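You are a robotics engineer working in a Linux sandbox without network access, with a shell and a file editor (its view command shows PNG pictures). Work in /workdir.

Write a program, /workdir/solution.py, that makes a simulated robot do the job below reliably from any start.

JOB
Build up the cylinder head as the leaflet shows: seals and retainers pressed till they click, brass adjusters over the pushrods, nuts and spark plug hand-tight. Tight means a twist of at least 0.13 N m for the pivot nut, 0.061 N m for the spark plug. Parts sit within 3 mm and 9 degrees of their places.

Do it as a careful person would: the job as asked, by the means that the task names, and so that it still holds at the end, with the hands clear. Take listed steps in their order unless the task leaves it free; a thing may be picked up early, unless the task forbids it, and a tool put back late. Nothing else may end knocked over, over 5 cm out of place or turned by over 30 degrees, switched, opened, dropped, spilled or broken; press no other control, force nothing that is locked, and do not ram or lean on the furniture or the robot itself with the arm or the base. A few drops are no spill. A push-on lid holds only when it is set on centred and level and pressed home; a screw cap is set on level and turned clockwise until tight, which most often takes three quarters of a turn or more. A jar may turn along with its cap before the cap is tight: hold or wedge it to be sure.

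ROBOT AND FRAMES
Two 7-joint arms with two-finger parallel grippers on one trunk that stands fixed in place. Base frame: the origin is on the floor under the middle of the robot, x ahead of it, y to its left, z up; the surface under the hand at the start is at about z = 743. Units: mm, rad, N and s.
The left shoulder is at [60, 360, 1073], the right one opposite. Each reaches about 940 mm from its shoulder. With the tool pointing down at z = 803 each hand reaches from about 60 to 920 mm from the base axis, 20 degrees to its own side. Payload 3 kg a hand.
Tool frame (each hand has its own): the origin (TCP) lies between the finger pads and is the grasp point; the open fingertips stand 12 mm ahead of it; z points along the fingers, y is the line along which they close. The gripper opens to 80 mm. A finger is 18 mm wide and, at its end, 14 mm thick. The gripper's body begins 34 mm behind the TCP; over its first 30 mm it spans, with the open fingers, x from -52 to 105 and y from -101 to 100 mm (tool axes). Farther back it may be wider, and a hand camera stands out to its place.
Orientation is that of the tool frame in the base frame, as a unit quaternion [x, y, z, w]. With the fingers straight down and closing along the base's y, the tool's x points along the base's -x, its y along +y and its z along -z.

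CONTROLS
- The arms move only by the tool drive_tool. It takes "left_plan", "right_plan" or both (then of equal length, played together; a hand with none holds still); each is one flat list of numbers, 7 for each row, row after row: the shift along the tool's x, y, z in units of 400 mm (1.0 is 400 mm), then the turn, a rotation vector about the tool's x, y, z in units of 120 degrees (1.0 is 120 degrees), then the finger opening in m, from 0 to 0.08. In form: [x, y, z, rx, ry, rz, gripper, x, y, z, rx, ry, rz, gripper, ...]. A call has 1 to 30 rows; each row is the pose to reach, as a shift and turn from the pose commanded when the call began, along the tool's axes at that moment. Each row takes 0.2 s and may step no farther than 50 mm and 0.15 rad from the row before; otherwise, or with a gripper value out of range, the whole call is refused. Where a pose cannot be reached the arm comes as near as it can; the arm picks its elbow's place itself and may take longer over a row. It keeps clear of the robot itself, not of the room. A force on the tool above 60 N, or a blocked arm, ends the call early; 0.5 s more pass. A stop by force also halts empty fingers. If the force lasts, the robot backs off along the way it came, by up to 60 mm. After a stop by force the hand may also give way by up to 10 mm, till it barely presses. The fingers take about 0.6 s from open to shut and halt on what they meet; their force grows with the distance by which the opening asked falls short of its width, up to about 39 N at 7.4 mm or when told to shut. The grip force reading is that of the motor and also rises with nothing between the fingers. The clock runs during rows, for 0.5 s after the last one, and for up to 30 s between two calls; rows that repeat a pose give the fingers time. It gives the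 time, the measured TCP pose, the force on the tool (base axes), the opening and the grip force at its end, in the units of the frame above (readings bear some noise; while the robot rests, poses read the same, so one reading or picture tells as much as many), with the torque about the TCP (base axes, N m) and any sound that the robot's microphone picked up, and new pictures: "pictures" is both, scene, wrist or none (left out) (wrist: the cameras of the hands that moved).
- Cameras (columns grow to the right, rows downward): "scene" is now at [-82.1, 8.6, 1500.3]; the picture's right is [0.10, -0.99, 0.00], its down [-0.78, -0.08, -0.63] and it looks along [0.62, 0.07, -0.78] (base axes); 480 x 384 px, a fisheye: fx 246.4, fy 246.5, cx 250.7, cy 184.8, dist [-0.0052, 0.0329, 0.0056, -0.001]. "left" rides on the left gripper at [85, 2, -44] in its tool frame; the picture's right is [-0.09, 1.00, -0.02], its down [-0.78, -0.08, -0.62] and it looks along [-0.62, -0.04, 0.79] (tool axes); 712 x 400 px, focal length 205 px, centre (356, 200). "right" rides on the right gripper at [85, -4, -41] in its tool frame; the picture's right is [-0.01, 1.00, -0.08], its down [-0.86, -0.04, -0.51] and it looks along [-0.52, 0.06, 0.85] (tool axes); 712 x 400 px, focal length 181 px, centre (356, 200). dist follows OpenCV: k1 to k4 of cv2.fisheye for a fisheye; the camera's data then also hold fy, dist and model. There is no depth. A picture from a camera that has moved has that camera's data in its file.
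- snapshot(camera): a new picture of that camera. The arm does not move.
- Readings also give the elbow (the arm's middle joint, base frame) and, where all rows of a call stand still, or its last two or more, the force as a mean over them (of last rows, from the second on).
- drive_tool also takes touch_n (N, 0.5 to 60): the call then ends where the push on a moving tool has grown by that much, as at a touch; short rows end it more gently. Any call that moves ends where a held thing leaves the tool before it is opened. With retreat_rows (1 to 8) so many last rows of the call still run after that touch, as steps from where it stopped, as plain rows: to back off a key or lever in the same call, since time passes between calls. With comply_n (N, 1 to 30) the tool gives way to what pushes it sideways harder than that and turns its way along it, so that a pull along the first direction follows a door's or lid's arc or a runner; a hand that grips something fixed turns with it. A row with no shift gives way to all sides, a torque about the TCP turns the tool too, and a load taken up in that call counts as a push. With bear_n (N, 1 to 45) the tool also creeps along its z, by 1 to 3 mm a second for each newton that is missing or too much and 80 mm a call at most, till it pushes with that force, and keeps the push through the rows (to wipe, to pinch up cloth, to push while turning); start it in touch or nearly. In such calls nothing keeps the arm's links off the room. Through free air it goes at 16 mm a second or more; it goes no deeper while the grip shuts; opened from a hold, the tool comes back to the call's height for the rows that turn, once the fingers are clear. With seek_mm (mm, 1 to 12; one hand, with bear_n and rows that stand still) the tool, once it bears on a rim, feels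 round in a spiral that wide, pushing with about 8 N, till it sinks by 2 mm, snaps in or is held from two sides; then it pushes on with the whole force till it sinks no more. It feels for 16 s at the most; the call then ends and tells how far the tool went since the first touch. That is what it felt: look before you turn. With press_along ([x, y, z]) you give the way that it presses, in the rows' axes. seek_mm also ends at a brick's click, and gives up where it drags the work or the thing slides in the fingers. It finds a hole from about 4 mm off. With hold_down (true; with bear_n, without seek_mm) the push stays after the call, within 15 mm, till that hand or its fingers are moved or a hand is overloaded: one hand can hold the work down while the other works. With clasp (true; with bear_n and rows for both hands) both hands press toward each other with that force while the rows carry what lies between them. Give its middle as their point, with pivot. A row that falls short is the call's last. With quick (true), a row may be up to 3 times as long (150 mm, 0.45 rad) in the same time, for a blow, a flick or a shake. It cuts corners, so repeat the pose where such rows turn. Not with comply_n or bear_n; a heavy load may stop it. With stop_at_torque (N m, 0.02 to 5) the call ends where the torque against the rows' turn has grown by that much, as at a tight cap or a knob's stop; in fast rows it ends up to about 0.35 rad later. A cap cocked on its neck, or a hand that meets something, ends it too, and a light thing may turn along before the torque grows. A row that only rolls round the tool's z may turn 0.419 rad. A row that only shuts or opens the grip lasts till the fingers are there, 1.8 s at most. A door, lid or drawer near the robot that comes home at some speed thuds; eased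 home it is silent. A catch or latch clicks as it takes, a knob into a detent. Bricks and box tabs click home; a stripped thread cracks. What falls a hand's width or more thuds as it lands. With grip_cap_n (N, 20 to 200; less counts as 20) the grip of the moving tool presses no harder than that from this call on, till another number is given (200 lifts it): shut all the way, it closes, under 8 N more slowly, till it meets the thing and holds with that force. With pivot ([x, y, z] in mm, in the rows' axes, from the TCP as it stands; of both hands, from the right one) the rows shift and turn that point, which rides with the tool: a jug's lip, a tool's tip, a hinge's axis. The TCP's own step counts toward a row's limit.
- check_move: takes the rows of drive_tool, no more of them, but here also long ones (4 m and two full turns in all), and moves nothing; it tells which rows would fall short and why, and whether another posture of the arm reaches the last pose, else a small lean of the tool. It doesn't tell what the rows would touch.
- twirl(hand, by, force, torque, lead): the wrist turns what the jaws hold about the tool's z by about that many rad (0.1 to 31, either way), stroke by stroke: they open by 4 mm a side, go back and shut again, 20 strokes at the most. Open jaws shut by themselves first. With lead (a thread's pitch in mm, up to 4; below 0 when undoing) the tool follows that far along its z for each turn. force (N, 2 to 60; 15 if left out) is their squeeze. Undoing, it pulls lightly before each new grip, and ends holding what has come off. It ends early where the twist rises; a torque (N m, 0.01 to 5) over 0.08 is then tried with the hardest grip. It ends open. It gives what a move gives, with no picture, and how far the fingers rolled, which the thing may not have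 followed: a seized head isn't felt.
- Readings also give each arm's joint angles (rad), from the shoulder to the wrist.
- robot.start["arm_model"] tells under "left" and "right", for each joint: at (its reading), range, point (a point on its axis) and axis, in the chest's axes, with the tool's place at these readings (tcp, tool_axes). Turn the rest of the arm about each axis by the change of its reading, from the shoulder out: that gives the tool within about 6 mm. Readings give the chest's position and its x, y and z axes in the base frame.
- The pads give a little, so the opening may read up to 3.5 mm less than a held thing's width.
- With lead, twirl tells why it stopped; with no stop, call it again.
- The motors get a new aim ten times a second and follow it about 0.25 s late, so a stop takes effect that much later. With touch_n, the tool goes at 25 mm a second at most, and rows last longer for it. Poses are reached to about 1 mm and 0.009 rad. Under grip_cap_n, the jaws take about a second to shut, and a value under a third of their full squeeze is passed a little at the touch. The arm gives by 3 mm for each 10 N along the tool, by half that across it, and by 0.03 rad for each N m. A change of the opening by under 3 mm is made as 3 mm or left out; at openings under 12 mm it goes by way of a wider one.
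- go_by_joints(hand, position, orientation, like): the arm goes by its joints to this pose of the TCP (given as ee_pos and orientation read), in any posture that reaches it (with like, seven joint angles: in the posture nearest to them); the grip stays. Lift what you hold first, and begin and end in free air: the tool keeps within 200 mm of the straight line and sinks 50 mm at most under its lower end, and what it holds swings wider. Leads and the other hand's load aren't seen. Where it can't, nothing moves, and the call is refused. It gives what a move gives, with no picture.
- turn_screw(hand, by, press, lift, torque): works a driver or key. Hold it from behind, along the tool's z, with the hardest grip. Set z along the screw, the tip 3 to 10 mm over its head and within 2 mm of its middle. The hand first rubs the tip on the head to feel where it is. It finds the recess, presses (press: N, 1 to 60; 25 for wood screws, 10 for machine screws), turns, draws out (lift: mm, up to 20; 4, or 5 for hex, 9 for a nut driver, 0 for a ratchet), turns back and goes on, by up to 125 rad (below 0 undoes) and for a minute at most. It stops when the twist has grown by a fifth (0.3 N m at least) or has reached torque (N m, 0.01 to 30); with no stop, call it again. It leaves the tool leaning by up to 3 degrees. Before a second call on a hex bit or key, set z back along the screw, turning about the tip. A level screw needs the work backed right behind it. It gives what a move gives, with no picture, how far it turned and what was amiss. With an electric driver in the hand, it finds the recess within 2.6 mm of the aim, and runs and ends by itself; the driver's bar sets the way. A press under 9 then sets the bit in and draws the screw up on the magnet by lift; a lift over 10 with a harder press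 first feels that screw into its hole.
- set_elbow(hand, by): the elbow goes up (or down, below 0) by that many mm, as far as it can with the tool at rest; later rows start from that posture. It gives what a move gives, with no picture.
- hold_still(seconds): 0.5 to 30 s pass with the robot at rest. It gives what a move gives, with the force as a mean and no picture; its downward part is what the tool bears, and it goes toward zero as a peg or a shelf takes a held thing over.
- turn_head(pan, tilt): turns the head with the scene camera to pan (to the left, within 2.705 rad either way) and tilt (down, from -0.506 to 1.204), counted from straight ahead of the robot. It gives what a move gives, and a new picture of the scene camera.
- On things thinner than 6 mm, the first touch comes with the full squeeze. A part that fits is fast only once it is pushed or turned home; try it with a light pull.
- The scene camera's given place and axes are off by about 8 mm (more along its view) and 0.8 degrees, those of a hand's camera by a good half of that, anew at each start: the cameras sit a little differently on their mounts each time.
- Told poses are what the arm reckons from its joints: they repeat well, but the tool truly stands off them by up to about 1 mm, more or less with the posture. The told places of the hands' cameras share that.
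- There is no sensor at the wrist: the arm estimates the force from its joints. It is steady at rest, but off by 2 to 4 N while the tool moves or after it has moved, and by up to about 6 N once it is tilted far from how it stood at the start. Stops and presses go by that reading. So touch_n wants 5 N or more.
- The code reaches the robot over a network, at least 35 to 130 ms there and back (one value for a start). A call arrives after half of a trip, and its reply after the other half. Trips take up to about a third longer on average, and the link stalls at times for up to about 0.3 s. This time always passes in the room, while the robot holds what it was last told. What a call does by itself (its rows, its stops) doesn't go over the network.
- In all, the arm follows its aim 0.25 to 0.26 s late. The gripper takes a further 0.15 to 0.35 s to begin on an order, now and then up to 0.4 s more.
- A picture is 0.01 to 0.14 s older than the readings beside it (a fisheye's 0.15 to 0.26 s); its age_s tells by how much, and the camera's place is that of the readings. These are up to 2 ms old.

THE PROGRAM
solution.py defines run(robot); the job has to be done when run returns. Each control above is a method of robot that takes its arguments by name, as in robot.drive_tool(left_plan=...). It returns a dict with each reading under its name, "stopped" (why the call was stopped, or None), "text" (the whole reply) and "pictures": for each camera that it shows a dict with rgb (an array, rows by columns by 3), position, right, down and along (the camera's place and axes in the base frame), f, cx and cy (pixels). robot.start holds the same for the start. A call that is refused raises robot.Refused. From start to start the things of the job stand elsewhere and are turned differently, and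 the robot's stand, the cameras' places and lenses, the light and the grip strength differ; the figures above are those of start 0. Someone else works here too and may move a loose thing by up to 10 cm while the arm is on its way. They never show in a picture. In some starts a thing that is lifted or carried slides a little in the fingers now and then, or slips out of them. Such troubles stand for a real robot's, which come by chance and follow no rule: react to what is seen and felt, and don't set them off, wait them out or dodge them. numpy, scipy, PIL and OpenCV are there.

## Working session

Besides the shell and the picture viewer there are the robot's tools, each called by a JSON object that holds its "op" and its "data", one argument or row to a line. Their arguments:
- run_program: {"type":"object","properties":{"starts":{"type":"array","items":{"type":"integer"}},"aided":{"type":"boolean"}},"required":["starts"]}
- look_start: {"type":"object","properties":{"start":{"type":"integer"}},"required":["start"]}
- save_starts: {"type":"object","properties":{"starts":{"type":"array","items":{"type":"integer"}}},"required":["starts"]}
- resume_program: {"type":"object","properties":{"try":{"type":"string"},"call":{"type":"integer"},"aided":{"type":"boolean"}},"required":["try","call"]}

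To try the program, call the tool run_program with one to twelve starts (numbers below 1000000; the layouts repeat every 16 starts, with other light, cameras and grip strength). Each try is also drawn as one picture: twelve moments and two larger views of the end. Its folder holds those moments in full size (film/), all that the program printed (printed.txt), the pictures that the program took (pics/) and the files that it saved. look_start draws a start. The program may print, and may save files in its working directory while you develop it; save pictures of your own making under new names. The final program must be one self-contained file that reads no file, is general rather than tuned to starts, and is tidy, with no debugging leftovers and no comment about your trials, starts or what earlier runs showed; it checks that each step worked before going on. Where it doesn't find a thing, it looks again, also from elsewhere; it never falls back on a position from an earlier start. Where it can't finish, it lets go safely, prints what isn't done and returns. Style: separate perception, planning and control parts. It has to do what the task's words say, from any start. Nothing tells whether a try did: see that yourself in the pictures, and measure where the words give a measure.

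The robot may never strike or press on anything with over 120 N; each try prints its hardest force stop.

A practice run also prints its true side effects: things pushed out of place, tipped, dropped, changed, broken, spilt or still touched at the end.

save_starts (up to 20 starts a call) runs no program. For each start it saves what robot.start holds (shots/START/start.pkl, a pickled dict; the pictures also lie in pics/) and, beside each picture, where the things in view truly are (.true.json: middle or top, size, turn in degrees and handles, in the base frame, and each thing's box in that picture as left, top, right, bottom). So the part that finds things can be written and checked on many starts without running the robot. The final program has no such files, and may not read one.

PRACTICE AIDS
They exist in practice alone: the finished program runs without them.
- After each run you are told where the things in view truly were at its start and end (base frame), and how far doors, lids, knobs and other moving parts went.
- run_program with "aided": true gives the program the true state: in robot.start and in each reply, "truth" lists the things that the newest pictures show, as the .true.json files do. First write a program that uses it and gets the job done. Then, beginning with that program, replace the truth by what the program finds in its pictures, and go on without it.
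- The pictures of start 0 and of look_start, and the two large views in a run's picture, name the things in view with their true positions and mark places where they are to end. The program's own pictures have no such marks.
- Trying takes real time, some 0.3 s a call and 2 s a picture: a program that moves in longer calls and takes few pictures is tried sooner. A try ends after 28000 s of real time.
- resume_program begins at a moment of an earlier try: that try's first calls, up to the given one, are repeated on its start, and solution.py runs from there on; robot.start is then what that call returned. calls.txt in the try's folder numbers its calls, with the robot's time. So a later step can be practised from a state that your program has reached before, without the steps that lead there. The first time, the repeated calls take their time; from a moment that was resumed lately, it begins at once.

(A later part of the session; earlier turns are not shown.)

```bash
cd /workdir/src && cat e_parts.py e_sight.py
```

```text
# ======================================================================================
# Perception: loose parts
# ======================================================================================

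# Mean and spread of (brightness, red over green, blue over green), as logarithms against the table's.
LOOKS = {
    "table": ((0, 0, 0), (0.09, 0.03, 0.03)),
    "shade": ((-0.35, 0, 0), (0.3, 0.04, 0.05)),
    "wood": ((-0.5, 0.32, -0.15), (0.35, 0.09, 0.1)),
    "metal": ((-0.12, 0.06, 0.06), (0.4, 0.05, 0.05)),
    "black": ((-0.9, 0.08, 0.09), (0.35, 0.06, 0.06)),
    "brass": ((-0.25, 0.28, -0.48), (0.45, 0.1, 0.22)),
    "green": ((-0.9, -0.38, -0.2), (0.4, 0.18, 0.11)),
    "dull green": ((-0.7, -0.16, -0.08), (0.35, 0.07, 0.06)),
    "blue": ((-0.75, -0.17, 0.43), (0.45, 0.11, 0.16)),
    "white": ((0.32, 0.1, 0.07), (0.22, 0.05, 0.05)),
}
SQUAT = ("seal", "spring", "retainer", "nut")
ON_SIDE = turn(Y * np.pi / 2) @ turn(Z * np.pi / 2)
DOUBTS = 2


@dataclass(eq=False)
class Part:
    kind: str
    body: Body
    doubts: int = 0  # how often a close look may still overrule the face on which it is thought to rest

    @property
    def middle(self):
        return self.body.place(middle_of(self.kind))

    @property
    def shell(self):
        return self.body.place(shell_of(self.kind))

    @property
    def uprightness(self):
        return self.body.pose.R[2, 2]

    @property
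    def lying(self):
        return abs(self.uprightness) < (0.95 if self.kind == "pushrod" else 0.5)

    @property
    def is_standing_rod(self):
        return self.kind == "pushrod" and not self.lying

    @property
    def level_axis(self):
        """The level axis of a resting part along which it is usually gripped."""
        return self.body.pose.R[:, 2 if self.lying and self.kind != "rocker" else 0]

    def carried(self, pose):
        """The part moved by a pose; this also takes a held part between tool and base frame."""
        return replace(self, body=replace(self.body, pose=pose @ self.body.pose))


@cache
def shell_of(kind):
    return np.concatenate([solid.shell(5) for solid in SHAPES[kind]])


def middle_of(kind):
    return Z * shell_of(kind)[:, 2].max() / 2


def resting(kind, spot, axes, scale):
    """The part with these axes, resting on the level of spot with its middle above it."""
    offset = axes @ middle_of(kind) * [1, 1, 0] + Z * (shell_of(kind) @ axes[2]).min()
    return Body(SHAPES[kind], Pose(spot - offset * scale, axes), scale)


def come_to_rest(part, level):
    """The part after it has been let go just over a level: on the face that was most nearly down."""
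    axes = part.body.pose.R
    up = max(np.r_[axes.T, -axes.T], key=lambda axis: axis[2])
    axes = turn(unit(np.cross(up, Z)) * np.arccos(min(up[2], 1))) @ axes
    if part.kind == "spring" and axes[2, 2] < -0.5:
        axes = axes @ DOWN  # both ends are alike
    return Part(part.kind, resting(part.kind, [*part.middle[:2], level], axes, part.body.scale), DOUBTS)


def turned_over(part):
    return part.carried(Pose(part.middle, DOWN) @ Pose(-part.middle))


def skew_in(tool, part):
    """The angle by which the shutting pads of a tool turn a resting part."""
    skew = heading(tool.R[:, 1]) + np.pi / 2 - heading(part.level_axis)
    return wrap(skew, np.pi if part.kind == "pushrod" else np.pi / 2) * (part.kind == "rocker" or part.lying)


def squared_up(tool, part, share=1.0):
    """A resting part after the pads have centred it and turned it by this share of its skew."""
    pivot = tool.p if part.kind == "pushrod" else part.middle
    turned = part.carried(Pose(pivot, turn(Z * share * skew_in(tool, part))) @ Pose(-pivot))
    return turned.carried(Pose(-tool.R[:, 1] * tool.local(pivot if share < 1 else turned.middle)[1]))


class Colours:
    """Per pixel and paint, the evidence that a view shows that paint rather than bare ground: 0 to 200."""

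    def __init__(self, view, fixed, table):
        self.view, drawn = view, view.render(fixed, 2)
        self.on_table = view.free & (drawn == 0) & (view.render([table]) > 0)
        self.on_wood = view.free & (drawn == PAINTS.index("wood"))
        self.on_wood &= cv2.dilate(np.uint8(drawn > PAINTS.index("wood")), None) == 0
        red, green, blue = view.light()
        look = np.dstack([(red + green + blue) / 3, red - green, blue - green])
        look -= np.median(look[self.on_table][::5], 0) if self.on_table.any() else 0
        self.bare = self.on_table & (norm(look[..., 1:], axis=2) < 0.06)
        look[..., 0] -= smooth_fill(look[..., 0], self.bare)
        look[..., 1:] /= np.maximum(norm(look[..., 1:], axis=2, keepdims=True) / 0.52, 1)
        fits = {name: likelihood(look, *LOOKS[name]) for name in LOOKS}
        if self.on_wood.any():
            fits["wood"] += likelihood(look, np.median(look[self.on_wood], 0), (0.35, 0.06, 0.05))
        fits["metal"] += 0.25 * fits["shade"]  # it mirrors the table
        fits["brass"] += 0.6 * (look[..., 0] > 0.1)  # glare
        fits["green"] += 0.5 * fits["dull green"]
        usual = fits["table"] + 0.25 * fits["shade"] + self.on_wood * fits["wood"] + 0.6
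        odds = np.dstack([(fits[paint] + 0.15) / usual for paint in PAINTS])
        self.evidence = np.uint8(100.5 + 50 * np.clip(np.log(odds), -2, 2))

    def known(self, on_wood):
        return (self.on_table | self.on_wood) if on_wood else self.on_table

    def match(self, body):
        """Summed evidence over the pixels that a body would cover, and their number."""
        drawn = self.view.render([body])
        rows, columns = np.nonzero((drawn > 0) & self.known(True))
        values = np.maximum(self.evidence[rows, columns, drawn[rows, columns]] / 100 - 1, -0.5)
        values = values[self.on_table[rows, columns] | (values > 0)]
        return np.array([values.sum(), len(values)])


def likelihood(look, mean, spread):
    off = (look - np.float32(mean)) / np.float32(spread)
    return np.exp(-0.5 * np.einsum("ijk,ijk->ij", off, off)) / np.float32(15.75 * np.prod(spread))


def smooth_fill(values, known):
    """A smooth surface through the known values."""
    small = cv2.resize(np.dstack([values * known, np.float32(known)]), None, fx=0.25, fy=0.25,
                       interpolation=cv2.INTER_AREA)
    total, weight = cv2.split(cv2.GaussianBlur(small, (0, 0), 3) + 0.03 * cv2.GaussianBlur(small, (0, 0), 15))
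    return cv2.resize(total / (weight + 1e-4), values.shape[::-1])


PLAN_STEP = 2.0


def plan_view(colours, spots, on_wood):
    """The views' evidence, averaged over a level grid of points."""
    total, weights = 0.0, 0.02
    for c in colours:
        pixels, depth = c.view.project(spots), c.view.camera().local(spots)[..., 2]
        weight = sample(np.pad(np.float32(c.known(on_wood))[1:-1, 1:-1], 1), pixels)
        weight *= np.float32((depth > 20) * (300 / np.maximum(depth, 200)) ** 3)
        total = total + weight[..., None] * (sample(c.evidence, pixels) / np.float32(100) - 1)
        weights = weights + weight
    return total / weights[..., None]


def stencil(body):
    """The paints of a body near the origin as seen from above, and a band of ground round it."""
    reach = norm(body.hull[:, :2], axis=1).max() + 14
    ground = grid(span(reach, PLAN_STEP), span(reach, PLAN_STEP), -1.0)
    entries = body.entries(1e5 * Z, ground.reshape(-1, 3)) - 1e-8 * np.arange(len(body.solids))[:, None]
    paints = np.array([PAINTS.index(s.paint) for s in body.solids])[entries.argmin(0)]
    paints = np.where(entries.min(0) < 1, paints, 0).reshape(ground.shape[:2])
    away = ndimage.distance_transform_edt(paints == 0) * PLAN_STEP
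    return paints, (away > 7) & (away < 13)


def likely_places(plan, spots, frame, kind, axes, scale):
    """Bodies of a kind, resting with the given axes turned any way, that suit a plan view; the best first."""
    round_about = kind != "rocker" and axes[2, 2] > 0.9
    yaws = [0.0] if round_about else rad(np.arange(0, 360, 15))
    anything = np.maximum(plan[..., PAINTS.index("metal"):].max(2), 0)
    layers, scores = cv2.split(plan), []
    for yaw in yaws:
        paints, band = stencil(resting(kind, np.zeros(3), turn(Z * yaw) @ axes, scale))
        areas = {p: int((paints == p).sum()) ** 0.5 for p in np.unique(paints)[1:]}
        inside = sum(cv2.filter2D(layers[p], -1, np.float32(paints == p) / a) for p, a in areas.items())
        scores.append(inside / sum(areas.values()) - cv2.filter2D(anything, -1, np.float32(band) / band.sum()))
    best, turns = np.max(scores, 0), np.argmax(scores, 0)
    for peak in peaks_of(best, 9, 0.05):
        yield resting(kind, spots[peak], frame @ turn(Z * yaws[turns[peak]]) @ axes, scale)


def nearest_views(views, body, others, count):
    merit = [v.sees(body.hull, others).mean() ** 2 / max(v.camera().local(body.pose.p)[2], 50) for v in views]
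    return [views[i] for i in np.argsort(merit)[::-1][:count] if merit[i] > 0.2 * max(merit)]


def pin_down(views, kind, guess, others, slack=5.5):
    """Edge support and exact place of a part that is known to about slack mm."""
    upright = abs(guess.pose.R[2, 2]) > 0.9
    turns = rad([-20, 0, 20]) if kind == "nut" and upright else [0.0]
    play = 0.16 if kind in ("nut", "rocker") or not upright else 0.0
    moves = lattice(span(slack, 0.7), span(slack, 0.7), (0,), span(play, 0.04))
    _, body = best_scored(search_edges(views, adjusted(guess, np.array([0, 0, 0, a])), moves, others) for a in turns)
    if kind == "pushrod" and not upright and len(views) > 1:
        return refit(views, body, (1.5, 1.5, 1.5, play / 2, 1e-4, 0.06), (3, 2, 1.5), others)
    return refit(views, body, (1.5, 1.5, 0.4, play / 2 + 1e-4), (2, 1.5), others)


def overlaps(kind, body, others):
    points = body.place(shell_of(kind))
    return any(other.distance(points).min() < -2.5 for other in others)


def candidate_fits(views, kind, guess, others, slack):
    """Fits of a guess with their edge support, with the variants that edges alone cannot tell apart."""
    support, body = pin_down(views, kind, guess, others, slack)
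    yield support, body
    if kind == "rocker":  # end for end
        middle = guess.place(middle_of(kind))
        turned = replace(guess, pose=Pose(middle, turn(Z * np.pi)) @ Pose(-middle) @ guess.pose)
        yield pin_down(views, kind, turned, others, slack)
    if kind == "pushrod":  # the gleam along it passes for one of its edges
        aside = 3 * unit(np.cross(Z, body.pose.R[:, 2]))
        for shift in (aside, -aside):
            yield refit(views, adjusted(body, shift), (0.5, 0.5, 0.1, 0.01), (1.5,), others)


def appraisals(colours, kind, guess, others, slack=5.5):
    """(edge support, colour evidence, part) for each fit of a guess."""
    near = nearest_views([c.view for c in colours], guess, others, 5)
    for support, body in candidate_fits(near, kind, guess, others, slack) if near else ():
        total, area = sum(c.match(body) for c in colours if c.view in near)
        yield support, total / (area + 5), Part(kind, body)


def rated(colours, kind, guess, others):
    """How convincing a guess is, from 0 to 1, and the part fitted to it."""
    results = [(0.0, None)]
    if not overlaps(kind, replace(guess, scale=0.6 * guess.scale), others):
        near = nearest_views([c.view for c in colours], guess, others, 3)
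        in_view = min(sum(Trace(view, guess, 2, others).shown for view in near) / 2, 1) ** 2
        results += [(in_view * np.clip([support / 0.3 - 1, colour / 0.45], 0, 1).prod(), part)
                    for support, colour, part in appraisals(colours, kind, guess, others)
                    if not overlaps(kind, part.body, others)]
    return best_scored(results)


def overhang(base, point):
    """How far a point lies outside the rim of the table, the head's board or the rack."""
    return base.solids[0].side_distance(base.local(point)[None, :2])[0]


class Finder:
    """Finds parts that rest on the table, the head's board or the rack, in a set of views."""

    RIM = 30  # so near the table's edge, the edge itself may pass for a pushrod

    def __init__(self, colours, bench, middle, reach):
        def ground(centre, size):
            return grid(span(size[0], PLAN_STEP), span(size[1], PLAN_STEP), 0) @ bench.head.pose.R.T + centre

        self.colours, self.bench, self.plans = colours, bench, {}
        self.surfaces = [(bench.table, ground([*middle[:2], bench.level], reach))]
        for base in (bench.head, bench.rack):
            centre = base.place([*base.solids[0].corners.mean(0), base.solids[0].z1])
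            if (abs((centre - middle) @ bench.head.pose.R)[:2] < np.add(reach, (75, 115))).all():
                self.surfaces.append((base, ground(centre, (86, 128))))

    def guesses(self, kind, axes):
        head = self.bench.head
        rise = 4 * round((resting(kind, np.zeros(3), axes, 1.0).place(middle_of(kind))[2] + 1) / 4)
        for index, (base, spots) in enumerate(self.surfaces):
            if (index, rise) not in self.plans:
                self.plans[index, rise] = plan_view(self.colours, spots + Z * rise, on_wood=index > 0)
            places = likely_places(self.plans[index, rise], spots, head.pose.R, kind, axes, head.scale)
            limit = -self.RIM if kind == "pushrod" and base is self.bench.table else 4
            within = (guess for guess in places if overhang(base, guess.place(middle_of(kind))) < limit)
            yield from itertools.islice(within, 3 if index else 10)

    def propped_rods(self):
        """Guesses of pushrods that lean on something or lie across it."""
        (table, spots), head, layer, ridges = self.surfaces[0], self.bench.head, 4, []
        for rise in range(3, 96, layer):
            plan = plan_view(self.colours, spots + Z * rise, on_wood=True)
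            shine = plan[..., [PAINTS.index("metal"), PAINTS.index("white")]].max(2).clip(0)
            ridges.append(shine - cv2.blur(shine, (11, 11)))
        props = [*itertools.product((0, 18), range(0, 49, 6)), (8, 0), (12, 0), (8, 6)]
        poses = [Pose(Z * lift, turn(Z * rad(yaw)) @ turn(-Y * rad(pitch)) @ ON_SIDE)
                 for yaw in range(0, 360, 6) for lift, pitch in props]
        axis = np.outer(np.linspace(4, 86, 12) * head.scale, Z)
        best, choice = np.zeros_like(shine), np.zeros(shine.shape, int)
        for index, pose in enumerate(poses):
            steps = np.rint(pose.apply(axis) / (PLAN_STEP, PLAN_STEP, layer)).astype(int)
            score = sum(np.roll(ridges[k], (-i, -j), (0, 1)) for i, j, k in steps)
            choice[score > best] = index
            best = np.maximum(best, score)
        peaks = [peak for peak in peaks_of(best, 9, 0.5) if overhang(table, spots[peak]) < -self.RIM]
        return [Body(SHAPES["pushrod"], Pose(spots[peak] + 3 * Z, head.pose.R) @ poses[choice[peak]], head.scale)
                for peak in peaks[:10]]

    def find(self, kind, count, taken, rests, convincing):
        """Up to count parts of a kind that are not among those already taken."""
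        others = self.bench.fixed + [part.body for part in taken]
        guesses = [guess for axes in rests for guess in self.guesses(kind, axes)]
        guesses += self.propped_rods() if kind == "pushrod" else []
        results = [rated(self.colours, kind, guess, others) for guess in guesses]
        found = []
        for merit, part in sorted(results, key=lambda result: -result[0]):
            if merit > convincing and all(norm(part.middle - p.middle) > 12 for p in found):
                flat_rod = kind == "pushrod" and part.shell[:, 2].max() < self.bench.level + 12
                found.append(come_to_rest(part, self.bench.level) if flat_rod else part)
        return found[:count]


def find_standing_rods(views, bench):
    """Pushrods that stand upright in or beside the rack, the clearest first."""
    stem = Body([Round(3, 36, 86, edges="s")], Pose(bench.rack.pose.p).at_height(bench.level + 4), bench.head.scale)
    moves = lattice(span(45, 0.8), span(120, 0.8), axes=bench.rack.pose.R)
    traces = [Trace(view, stem, 8, [bench.head]) for view in views]
    scores = sum(t.scores(stem, moves) for t in traces) / (sum(len(t.points) for t in traces) + 10)
    rods = []
    for _ in range(4):
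        move = moves[scores.argmax()]
        guess = replace(adjusted(stem, move), solids=SHAPES["pushrod"])
        support, body = refit(nearest_views(views, guess, bench.fixed, 6), guess, (1, 1, 2), (2, 1.5), bench.fixed)
        rods += [Part("pushrod", body)] * int(support > 0.36)
        scores[norm(moves - move, axis=1) < 16] = -1
    return rods


@dataclass(eq=False)
class Bench:
    """What is known of the work place."""

    head: Body
    rack: Body
    leaflet: Body
    table: Body
    loose: list = field(default_factory=list)
    fitted: list = field(default_factory=list)
    phantoms: list = field(default_factory=list)  # pushrods that seemed to stand where the fingers found none

    @cached_property
    def wall(self):
        return replace(self.table, solids=WALL)

    @property
    def fixed(self):
        return [self.head, self.rack, self.leaflet, self.wall]

    @property
    def level(self):
        return self.head.place([0, 0, -DECK_HEIGHT])[2]

    def is_on_head(self, part):
        return self.head.local(part.middle)[2] > -DECK_HEIGHT / 4

    def part_bodies(self, but=None):
        return [part.body for part in self.loose + self.fitted if part is not but]

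    def obstacles(self, but=None):
        return self.fixed + self.part_bodies(but)

    def colours(self, views):
        known = self.fixed + [part.body for part in self.fitted]
        return [Colours(view, known, self.table) for view in views]


# ======================================================================================
# Perception: taking stock, and close looks
# ======================================================================================

LARGEST_FIRST = ("plug", "rocker", "spring", "retainer", "seal", "nut", "pushrod")


def find_bench(views, guess):
    """The fixed things and the table, or None; this also corrects the cameras' mounts."""
    for hand in HANDS:
        own = [view for view in views if view.hand == hand]
        own[0].fix[:3] = mount_shift(own)
    support, head = calibrate(views, search_head(views, guess)[1])
    if support < 0.35:
        return None
    return Bench(head, find_rack(views[2::2], head), find_leaflet(views, head), find_table(views, head))


def rests_of(kind, tumbled):
    """The axes with which a kind of part may be resting."""
    if kind in ("plug", "pushrod"):
        return [ON_SIDE]
    if kind == "rocker" and tumbled:
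        return [np.eye(3), turn(X * np.pi / 2), turn(-X * np.pi / 2), turn(-Y * 0.12) @ turn(X * np.pi)]
    return [np.eye(3), ON_SIDE] if tumbled and kind in SQUAT else [np.eye(3)]


def find_parts(views, bench, kinds, tumbled, near=None):
    """Parts of the listed kinds that the bench does not know yet, near a point or all over the table.

    Near a point more evidence is asked for, as the true part may not be there to outdo a look-alike.
    """
    middle, reach = (bench.table.hull.mean(0), (350, 520)) if near is None else (near, (170, 170))
    finder, found = Finder(bench.colours(views), bench, middle, reach), []
    if "pushrod" in kinds:
        known = bench.loose + bench.phantoms
        rods = [r for r in find_standing_rods(views, bench) if all(norm(r.middle - p.middle) > 12 for p in known)]
        found = rods[:kinds.count("pushrod")]
    for kind in LARGEST_FIRST:
        if count := kinds.count(kind) - sum(part.kind == kind for part in found):
            convincing = 0.14 if near is None else 0.33
            found += finder.find(kind, count, bench.loose + found, rests_of(kind, tumbled), convincing)
    return [replace(part, doubts=DOUBTS * tumbled) for part in found]


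def other_rests(part):
    """The other ways in which a part that has fallen or been set down might rest at its place."""
    spot, yaw = [*part.middle[:2], part.shell[:, 2].min()], heading(part.level_axis)
    rests = rests_of("rocker", True) if part.kind == "rocker" else []
    if part.kind in SQUAT:
        rests = [turn(Z * rad(degrees)) @ ON_SIDE for degrees in range(-90, 90, 18)] + [np.eye(3)] * int(part.lying)
    return [resting(part.kind, spot, turn(Z * yaw) @ axes, part.body.scale) for axes in rests]


def sighted(views, part, bench):
    """A loose part's exact place in close views, or None if it is not there."""
    others = bench.obstacles(but=part)
    if bench.is_on_head(part):
        return Part(part.kind, refit(views, part.body, (0.7, 0.7, 0.3), (2, 1.5), others)[1])
    if part.is_standing_rod:
        support, body = pin_down(views, part.kind, part.body, others, 3.5)
        return Part(part.kind, body) if support > 0.25 else None
    colours = bench.colours(views)

    def tried(guesses, slack):
        return [(support + colour / 4 - slack / 100, found) for guess in guesses
                for support, colour, found in appraisals(colours, part.kind, guess, others, slack)]

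    results = tried([part.body], 5.5) + tried([part.body], 14)
    for _, found in results[:2 * bool(part.doubts)]:
        results += tried(other_rests(found), 5.6)
    return best_scored([(0.32, None), *results])[1]


def head_in_view(view, bench, *screens):
    """The head's place as one close view has it, which takes in the errors of the arm's present posture."""
    return refit([view], bench.head, (1, 1, 1), (2, 1.5), [part.body for part in (*bench.fitted, *screens)])[1]


def seen_on_head(view, bench, home):
    """The part that was fitted last, as it really sits at or over its home; None if it does not show."""
    head = head_in_view(view, bench)
    others, error = [head] + [part.body for part in bench.fitted[:-1]], head.pose.p - bench.head.pose.p
    turns = {"nut": (0, -20, 20), "plug": (0, -20, 20), "rocker": (0, -9, 9, -18, 18)}.get(home.kind, (0,))
    results = [(0.38, None)]
    for rise, degrees in itertools.product((0, 3, 6, 9, 12), turns):
        guess = adjusted(home.body, np.append(error + Z * rise, rad(degrees)))
        support, body = refit([view], guess, (0.4, 0.4, 1, 0.1), (3, 1.5), others)
        if Trace(view, body, 2, others).shown > 0.25:
            results.append((support - 0.04 * (rise > 0), Part(home.kind, adjusted(body, -error))))
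    return best_scored(results)[1]


def slid(held, values):
    """A held part shifted by values[:3] and swung by values[3] about the line between the pads."""
    return held.carried(Pose(6 * Z + values[:3], turn(Y * values[3])) @ Pose(-6 * Z))


def fit_held(view, held, prior, reaches):
    fit = fit_edges(lambda values: [(view, slid(held, values).carried(view.tool).body, None, ())], prior, reaches)
    return fit.support[0], slid(held, fit.values)


def squeezed(view, part):
    """A resting part, in the tool frame, after the pads have shut on it."""
    held = squared_up(view.tool, part).carried(view.tool.inverse())
    return fit_held(view, held, (0.8, 0.4, 0.05, 1e-4), (2, 1.5))[1]


def shows_top_edge_on(view, part):
    """Whether the rims on a part's top merge into one line, which any straight edge would match."""
    top = part.body.place(2 * middle_of(part.kind))
    return abs(unit(view.camera().p - top) @ part.body.pose.R[:, 2]) < 0.15


def after_carrying(view, held):
    """The held part as it now lies between the pads; the same object if it has not slid."""
    support, _ = fit_held(view, held, (0.5, 0.3, 0.05, 1e-4), (2, 1.5))
    if support > 0.38:
        return held
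    across = view.tool.R[:, 1]
    moves = lattice(span(2.1, 0.7), (0,), span(6.3, 0.7) + 4, axes=np.c_[np.cross(Z, across), across, -Z])
    swung = [slid(held, np.array([0, 0, 0, swing])).carried(view.tool) for swing in sorted(span(0.3, 0.075), key=abs)]
    swung[1:] = [part for part in swung[1:] if not shows_top_edge_on(view, part)]
    _, body = best_scored(search_edges([view], part.body, moves) for part in swung)
    better, moved = fit_held(view, Part(held.kind, body).carried(view.tool.inverse()), (0.8, 0.3, 0.8, 0.04), (2, 1.5))
    return moved if better > support + 0.18 else held
```

```bash
cd /workdir/src && cat f_reach.py g_plan.py i_crew.py
```

```text
# ======================================================================================
# Planning: stances and reach
# ======================================================================================

SIDE = {"left": 1, "right": -1}
SHOULDER = {hand: np.array([60.0, 360.0 * side, 1073.0]) for hand, side in SIDE.items()}
WRIST_BACK, WRIST_OFFSET, FULL_STRETCH = 207.0, 88.0, 708.0
UPPER_ARM, FOREARM, FOREARM_CRANK = 326.6, 392.8, rad(12.1)
YAW_MIDDLE, YAW_PLAY = rad(45), rad(155)


def attitude(yaw, tilt):
    return turn(Z * yaw) @ turn(Y * tilt) @ DOWN


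@dataclass(frozen=True)
class Stance:
    """A pose of a hand whose fingers close along a level line.

    At yaw 0 the camera is on the robot's side; a positive tilt raises the camera.
    """

    p: np.ndarray
    yaw: float
    tilt: float = 0.0

    @cached_property
    def pose(self):
        return Pose(self.p, attitude(self.yaw, self.tilt))

    def moved(self, by):
        return replace(self, p=self.p + by)

    def at_height(self, z):
        return self.moved(Z * (z - self.p[2]))

    def toward(self, other, share):
        return Stance(self.p + share * (other.p - self.p),
                      self.yaw + share * (other.yaw - self.yaw),
                      self.tilt + share * (other.tilt - self.tilt))

    def angle_to(self, other):
        return np.hypot(other.yaw - self.yaw, other.tilt - self.tilt)

    def resembles(self, other):
        return norm((other.p - self.p)[:2]) < 20 and self.angle_to(other) < 0.5


def easy_yaw(hand, p):
    """The yaw at which the wrist's last joint is in the middle of its range."""
    return heading(p - SHOULDER[hand]) - SIDE[hand] * YAW_MIDDLE


def stance_for(hand, p, yaw, tilt=0.0):
    """The stance with its yaw counted so that the wrist gets there within its range."""
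    middle = easy_yaw(hand, p)
    return Stance(np.asarray(p, float), middle + wrap(yaw - middle), tilt)


def stance_of(hand, pose, roll):
    """The stance of a measured pose, with its yaw counted as the wrist's last joint is wound."""
    wound = easy_yaw(hand, pose.p) + SIDE[hand] * (roll + YAW_MIDDLE)
    yaw = wound + wrap(heading(pose.R[:, 1]) - np.pi / 2 - wound)
    along = turn(-Z * yaw) @ pose.R[:, 2]
    return Stance(pose.p, yaw, np.arctan2(-along[0], -along[2]))


def wrist_of(hand, pose):
    along = pose.R[:, 2]
    flange = pose.p - WRIST_BACK * along
    inward = SHOULDER[hand] - flange
    return flange + WRIST_OFFSET * unit(inward - along * (inward @ along))


def stretch(hand, stance):
    return norm(wrist_of(hand, stance.pose) - SHOULDER[hand])


def wrist_bend(hand, stance):
    """How far the hand is bent down from the line of the forearm; a straight wrist is apt to flip over."""
    line = wrist_of(hand, stance.pose) - SHOULDER[hand]
    outward, length, along = unit(line * [1, 1, 0]), norm(line), stance.pose.R[:, 2]
    rise = np.arccos(min((length ** 2 + FOREARM ** 2 - UPPER_ARM ** 2) / (2 * length * FOREARM), 1))
    return np.arcsin(line[2] / length) - rise - FOREARM_CRANK + np.pi / 2 - np.arctan2(along @ outward, -along[2])


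def in_reach(hand, stance, slack=0.0):
    twist = abs(stance.yaw - easy_yaw(hand, stance.p))
    return twist < YAW_PLAY + slack / 100 and 205 - slack < stretch(hand, stance) < FULL_STRETCH + slack


def brought_in_reach(hand, stance):
    """The stance moved toward or away from the shoulder till the arm is at ease, if that can be done."""
    outward = unit((stance.p - SHOULDER[hand]) * [1, 1, 0])
    moved = (stance.moved(by * outward) for by in sorted(span(500, 10), key=abs))
    return next((s for s in moved if 240 <= stretch(hand, s) <= FULL_STRETCH - 25), stance)


def rest_stance(hand):
    return Stance(np.array([330.0, 540.0 * SIDE[hand], 1110.0]), 0.0)


def survey_stances(hand, head):
    """Stances from which a hand sees its side of the table, and the head from several sides."""
    side, table = SIDE[hand], head.pose.at_height(TABLE_GUESS).p
    looks = [(-190, 300, 240, 0), (50, 330, 310, 0), (40, 120, 310, -90),
             (-100, 90, 240, -45), (-180, 40, 240, 0), (-90, -70, 240, 35)]
    return [brought_in_reach(hand, stance_for(hand, table + head.pose.R @ [x, side * y, z],
                                              heading(head.pose.R[:, 0]) + side * rad(yaw)))
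            for x, y, z, yaw in looks]


# ======================================================================================
# Planning: room and routes
# ======================================================================================

SNUG, TIGHT, ROOMY, WIDE = 1, 2, 6, 16
LOW_CARRY = 45.0


class Relief:
    """The height of whatever stands highest, on a millimetre grid over the bench."""

    HALF = np.array([520, 760])

    def __init__(self, bench, bodies, ground=None):
        self.frame, self.level, self.grown = bench.head.pose.at_height(0), bench.level, {}
        self.heights = np.full(2 * self.HALF, self.level, np.float32) if ground is None else ground.heights.copy()
        for body in bodies:
            xs, ys = (np.arange(cells.min() - 1, cells.max() + 2) for cells in self.cells(body.hull))
            spots = self.frame.apply(grid(xs - self.HALF[0], ys - self.HALF[1], self.level))
            entry = body.entries(body.pose.at_height(self.level + 1e5).p, spots.reshape(-1, 3)).min(0)
            tops = self.level + 1e5 * (1 - np.minimum(entry, 1)).reshape(len(xs), len(ys))
            self.heights[np.ix_(xs, ys)] = np.maximum(self.heights[np.ix_(xs, ys)], tops)

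    def cells(self, points):
        cells = np.rint(self.frame.local(points)[:, :2]).astype(int) + self.HALF
        return tuple(np.clip(cells, 1, 2 * self.HALF - 2).T)

    def headroom(self, points, margin):
        """How far the points could sink before one comes on anything within margin beside it."""
        if margin not in self.grown:
            self.grown[margin] = cv2.dilate(self.heights, np.ones((2 * margin + 1,) * 2, np.uint8))
        return (points[:, 2] - self.grown[margin][self.cells(points)]).min()


@cache
def fixed_relief(bench):
    return Relief(bench, bench.fixed)


@cache
def finger_points(opening):
    """Points on the fingers, but for their very tips, which may come down to the ground."""
    return np.concatenate([solid.shell(4.5) for solid in fingers(opening, FINGER_TIP - 3)])


def hand_points(camera):
    """Points on the palm, the wrist and the camera with its stalk, in the tool frame."""
    case = camera.apply(CAMERA_CASE.shell(6))
    stalk = np.linspace((35, 0, -92), case.mean(0), 12)[:, None] + 9 * np.r_[np.eye(3), -np.eye(3)]
    shells = [s.shell(6) for s in PALM] + [s.shell(14) for s in WRIST]
    return np.concatenate([case, stalk.reshape(-1, 3), *shells])


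def steps_along(way, length=14.0, angle=0.12):
    """Stances along a way, with both its ends."""
    return [way[0]] + [a.toward(b, share) for a, b in zip(way, way[1:])
                       for share in shares(max(norm(b.p - a.p) / length, a.angle_to(b) / angle), 1.0)[1:]]


class Room:
    """Tells how much room a hand and its load have on the bench as it is, but for one part."""

    FOREARM = Round(70, -75, 0).shell(20)

    def __init__(self, bench, cameras, but=None):
        self.relief = Relief(bench, bench.part_bodies(but), fixed_relief(bench))
        self.bodies = {hand: hand_points(camera) for hand, camera in cameras.items()}

    def headrooms(self, hand, stance, opening, margin, held=None):
        pose = stance.pose
        yield self.relief.headroom(pose.apply(finger_points(round(opening))), margin)
        for thinning in (23, 1):
            yield self.relief.headroom(pose.apply(self.bodies[hand][::thinning]), margin) - min(margin, ROOMY)
        yield self.relief.headroom(wrist_of(hand, pose) + self.FOREARM, WIDE)
        if held:
            yield self.relief.headroom(pose.apply(held.shell), margin)

    def admits(self, hand, stance, opening, margin, rise=0.0, held=None):
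        """Whether the hand can come straight down to a stance from rise above it."""
        return (all(room >= 0 for room in self.headrooms(hand, stance, opening, margin, held))
                and in_reach(hand, stance) and in_reach(hand, stance.moved(Z * rise)))

    def safe_height(self, hand, stance, opening, held):
        """The lowest height at which the hand may travel through the place of a stance, straddling nothing."""
        lowest = stance.pose.apply(held.shell if held else [Z * FINGER_TIP])[:, 2].min()
        between = self.relief.headroom(stance.pose.apply(finger_points(0)), WIDE)
        spare = min(between, *self.headrooms(hand, stance, opening, WIDE, held)) - WIDE
        return stance.p[2] - min(spare, lowest - self.relief.level - LOW_CARRY)

    def routes(self, hand, a, b, opening, held):
        middle = a.toward(b, 0.5)
        inward = unit((SHOULDER[hand] - middle.p) * [1, 1, 0])
        for detour in [[]] + [[middle.moved(by * inward)] for by in (110, 220, -110)]:
            path = steps_along([a, *detour, b])
            heights = np.array([self.safe_height(hand, s, opening, held) for s in path])
            low, top = max(a.p[2], heights[0] + 2), heights.max()
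            start = path[max(np.argmax(heights > low) - 2, 0)] if held and not detour else a
            way = [a.at_height(low), start.at_height(low)] * (start is not a)
            way += [start.at_height(max(low, top))] + [s.at_height(max(s.p[2], top)) for s in (*detour, b)]
            yield [*way, b]

    def route(self, hand, a, b, opening, held=None):
        """Stances from a up, across and down to b, as well in reach as can be. A load stays low while it can."""
        tried = []
        for way in self.routes(hand, a, b, opening, held):
            tried.append((-sum(not in_reach(hand, s, slack=8) for s in steps_along(way)), way))
            if tried[-1][0] == 0:
                break
        return best_scored(tried)[1]


# ======================================================================================
# Control: getting about and looking round
# ======================================================================================

TRANSIT_HEIGHT = 1075.0


class Impasse(Exception):
    """The job cannot be taken any further."""


class Crew:
    """Moves the two arms over the bench, one at a time, and finds out what is where."""

    def __init__(self, robot):
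        self.arms = {hand: Arm(robot, hand) for hand in HANDS}
        self.arm = self.arms["left"]
        self.bench = None
        self.failures = []  # stances that did not work; one that is listed twice is not tried again
        self.tour_shifts = itertools.cycle([(0, 0, 0), (60, 0, 0), (0, 90, 0), (0, -90, 0), (-50, 0, 0)])

    @property
    def cameras(self):
        return {hand: arm.mount @ Pose(arm.fix[:3]) for hand, arm in self.arms.items()}

    @property
    def clicks(self):
        return sum(arm.clicks for arm in self.arms.values())

    def planner(self, part=None):
        return Planner(self.bench, self.cameras, part, self.arm.hand)

    def use(self, hand):
        """Make a hand the working one, with the other out of its way. Both are empty."""
        if self.arm.flipped:
            self.unwind()
        for arm in self.arms.values():
            if arm.hand != hand and norm(arm.stance.p - rest_stance(arm.hand).p) > 20:
                self.arm = arm
                self.travel(rest_stance(arm.hand))
        self.arm = self.arms[hand]
        return self.arm

    def unwind(self):
        """Take an arm whose wrist has flipped over high up, and swing it back to rest."""
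        with suppress(Setback):
            self.arm.go(self.arm.stance.at_height(TRANSIT_HEIGHT), stride=25)
        if self.arm.pose.p[2] > TRANSIT_HEIGHT - 40:
            with suppress(Setback):
                self.arm.swing_to(rest_stance(self.arm.hand))

    def travel(self, goal, opening=None, picture=False):
        arm = self.arm
        if self.bench is None:
            way = [arm.stance.at_height(TRANSIT_HEIGHT), goal.at_height(TRANSIT_HEIGHT), goal]
        else:
            widest = max(arm.opening, opening or 0)
            way = Room(self.bench, self.cameras).route(arm.hand, arm.stance, goal, widest, arm.held)
        try:
            arm.go(*way, opening=opening, picture=picture)
        except FellShort:
            self.failures += [goal, goal]
            raise
        if not arm.held:
            arm.raise_elbow()

    def look(self, stance, opening=None):
        self.travel(stance, opening, picture=True)
        return self.arm.view()

    def rise(self):
        """Lift the hand straight up, clear of everything near it."""
        arm = self.arm
        height = Room(self.bench, self.cameras).safe_height(arm.hand, arm.stance, 80, arm.held)
        arm.go(arm.stance.at_height(max(height, arm.stance.p[2])), stride=25)

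    def first_followable(self, options):
        """The first (grasp, stance, ...) for which the robot confirms that it can get to both."""
        room, refusals = Room(self.bench, self.cameras), Counter()
        for option in itertools.islice(options, 200):
            grasp, stance = option[:2]
            key = grasp.hand, round(4 * grasp.stance.yaw), round(4 * stance.yaw)
            barred = any(sum(map(s.resembles, self.failures)) >= 2 for s in (grasp.stance, stance))
            if refusals[key] < 2 and refusals.total() < 30 and not barred:
                arm = self.use(grasp.hand)
                way = room.route(arm.hand, arm.stance, grasp.stance, grasp.opening)
                if arm.can_follow(way + room.route(arm.hand, grasp.stance, stance, grasp.opening, grasp.held)):
                    return option
                refusals[key] += 1
        return None

    def tour(self, head):
        """Views of the whole table from both hands, from other places each time."""
        views, shift = [], head.pose.R @ next(self.tour_shifts)
        for hand in sorted(HANDS, key=lambda h: h != self.arm.hand):
            arm = self.use(hand)
            for index, stance in enumerate(survey_stances(hand, adjusted(head, shift))):
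                (arm.go if index and not self.bench else self.travel)(stance, opening=80, picture=True)
                views.append(arm.view())
        return views

    def overviews(self):
        """Pairs of views from high up: first from where the hands are, then from elsewhere."""
        yield [arm.view() for arm in self.arms.values()]
        for x, y in ((430, 60), (430, 300), (600, 160)):
            yield [self.look(Stance(np.array([x, y * SIDE[self.use(hand).hand], TRANSIT_HEIGHT]), 0.0), 80)
                   for hand in HANDS]

    def survey(self, kinds):
        for views in self.overviews():
            guess = find_head(views)
            if guess:
                views += self.tour(guess)
                self.bench = find_bench(views, guess)
            if self.bench:
                self.bench.loose = find_parts(views, self.bench, kinds, tumbled=False)
                return
        raise Impasse("the cylinder head was not found")

    def search(self, kinds, near=None):
        """Look for missing parts round the place where one was last seen, then all over the table."""
        bench = self.bench
        if near is not None:
            hand = min(HANDS, key=lambda h: norm(near - SHOULDER[h]) - 120 * (h == self.arm.hand))
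            self.use(hand)
            views = [self.look(stance, 80) for stance in self.planner().search_stances(hand, near)]
            found = find_parts(views, bench, kinds, tumbled=True, near=near)
            bench.loose += found
            if found:
                return
        bench.loose += find_parts(self.tour(bench.head), bench, kinds, tumbled=True)
```

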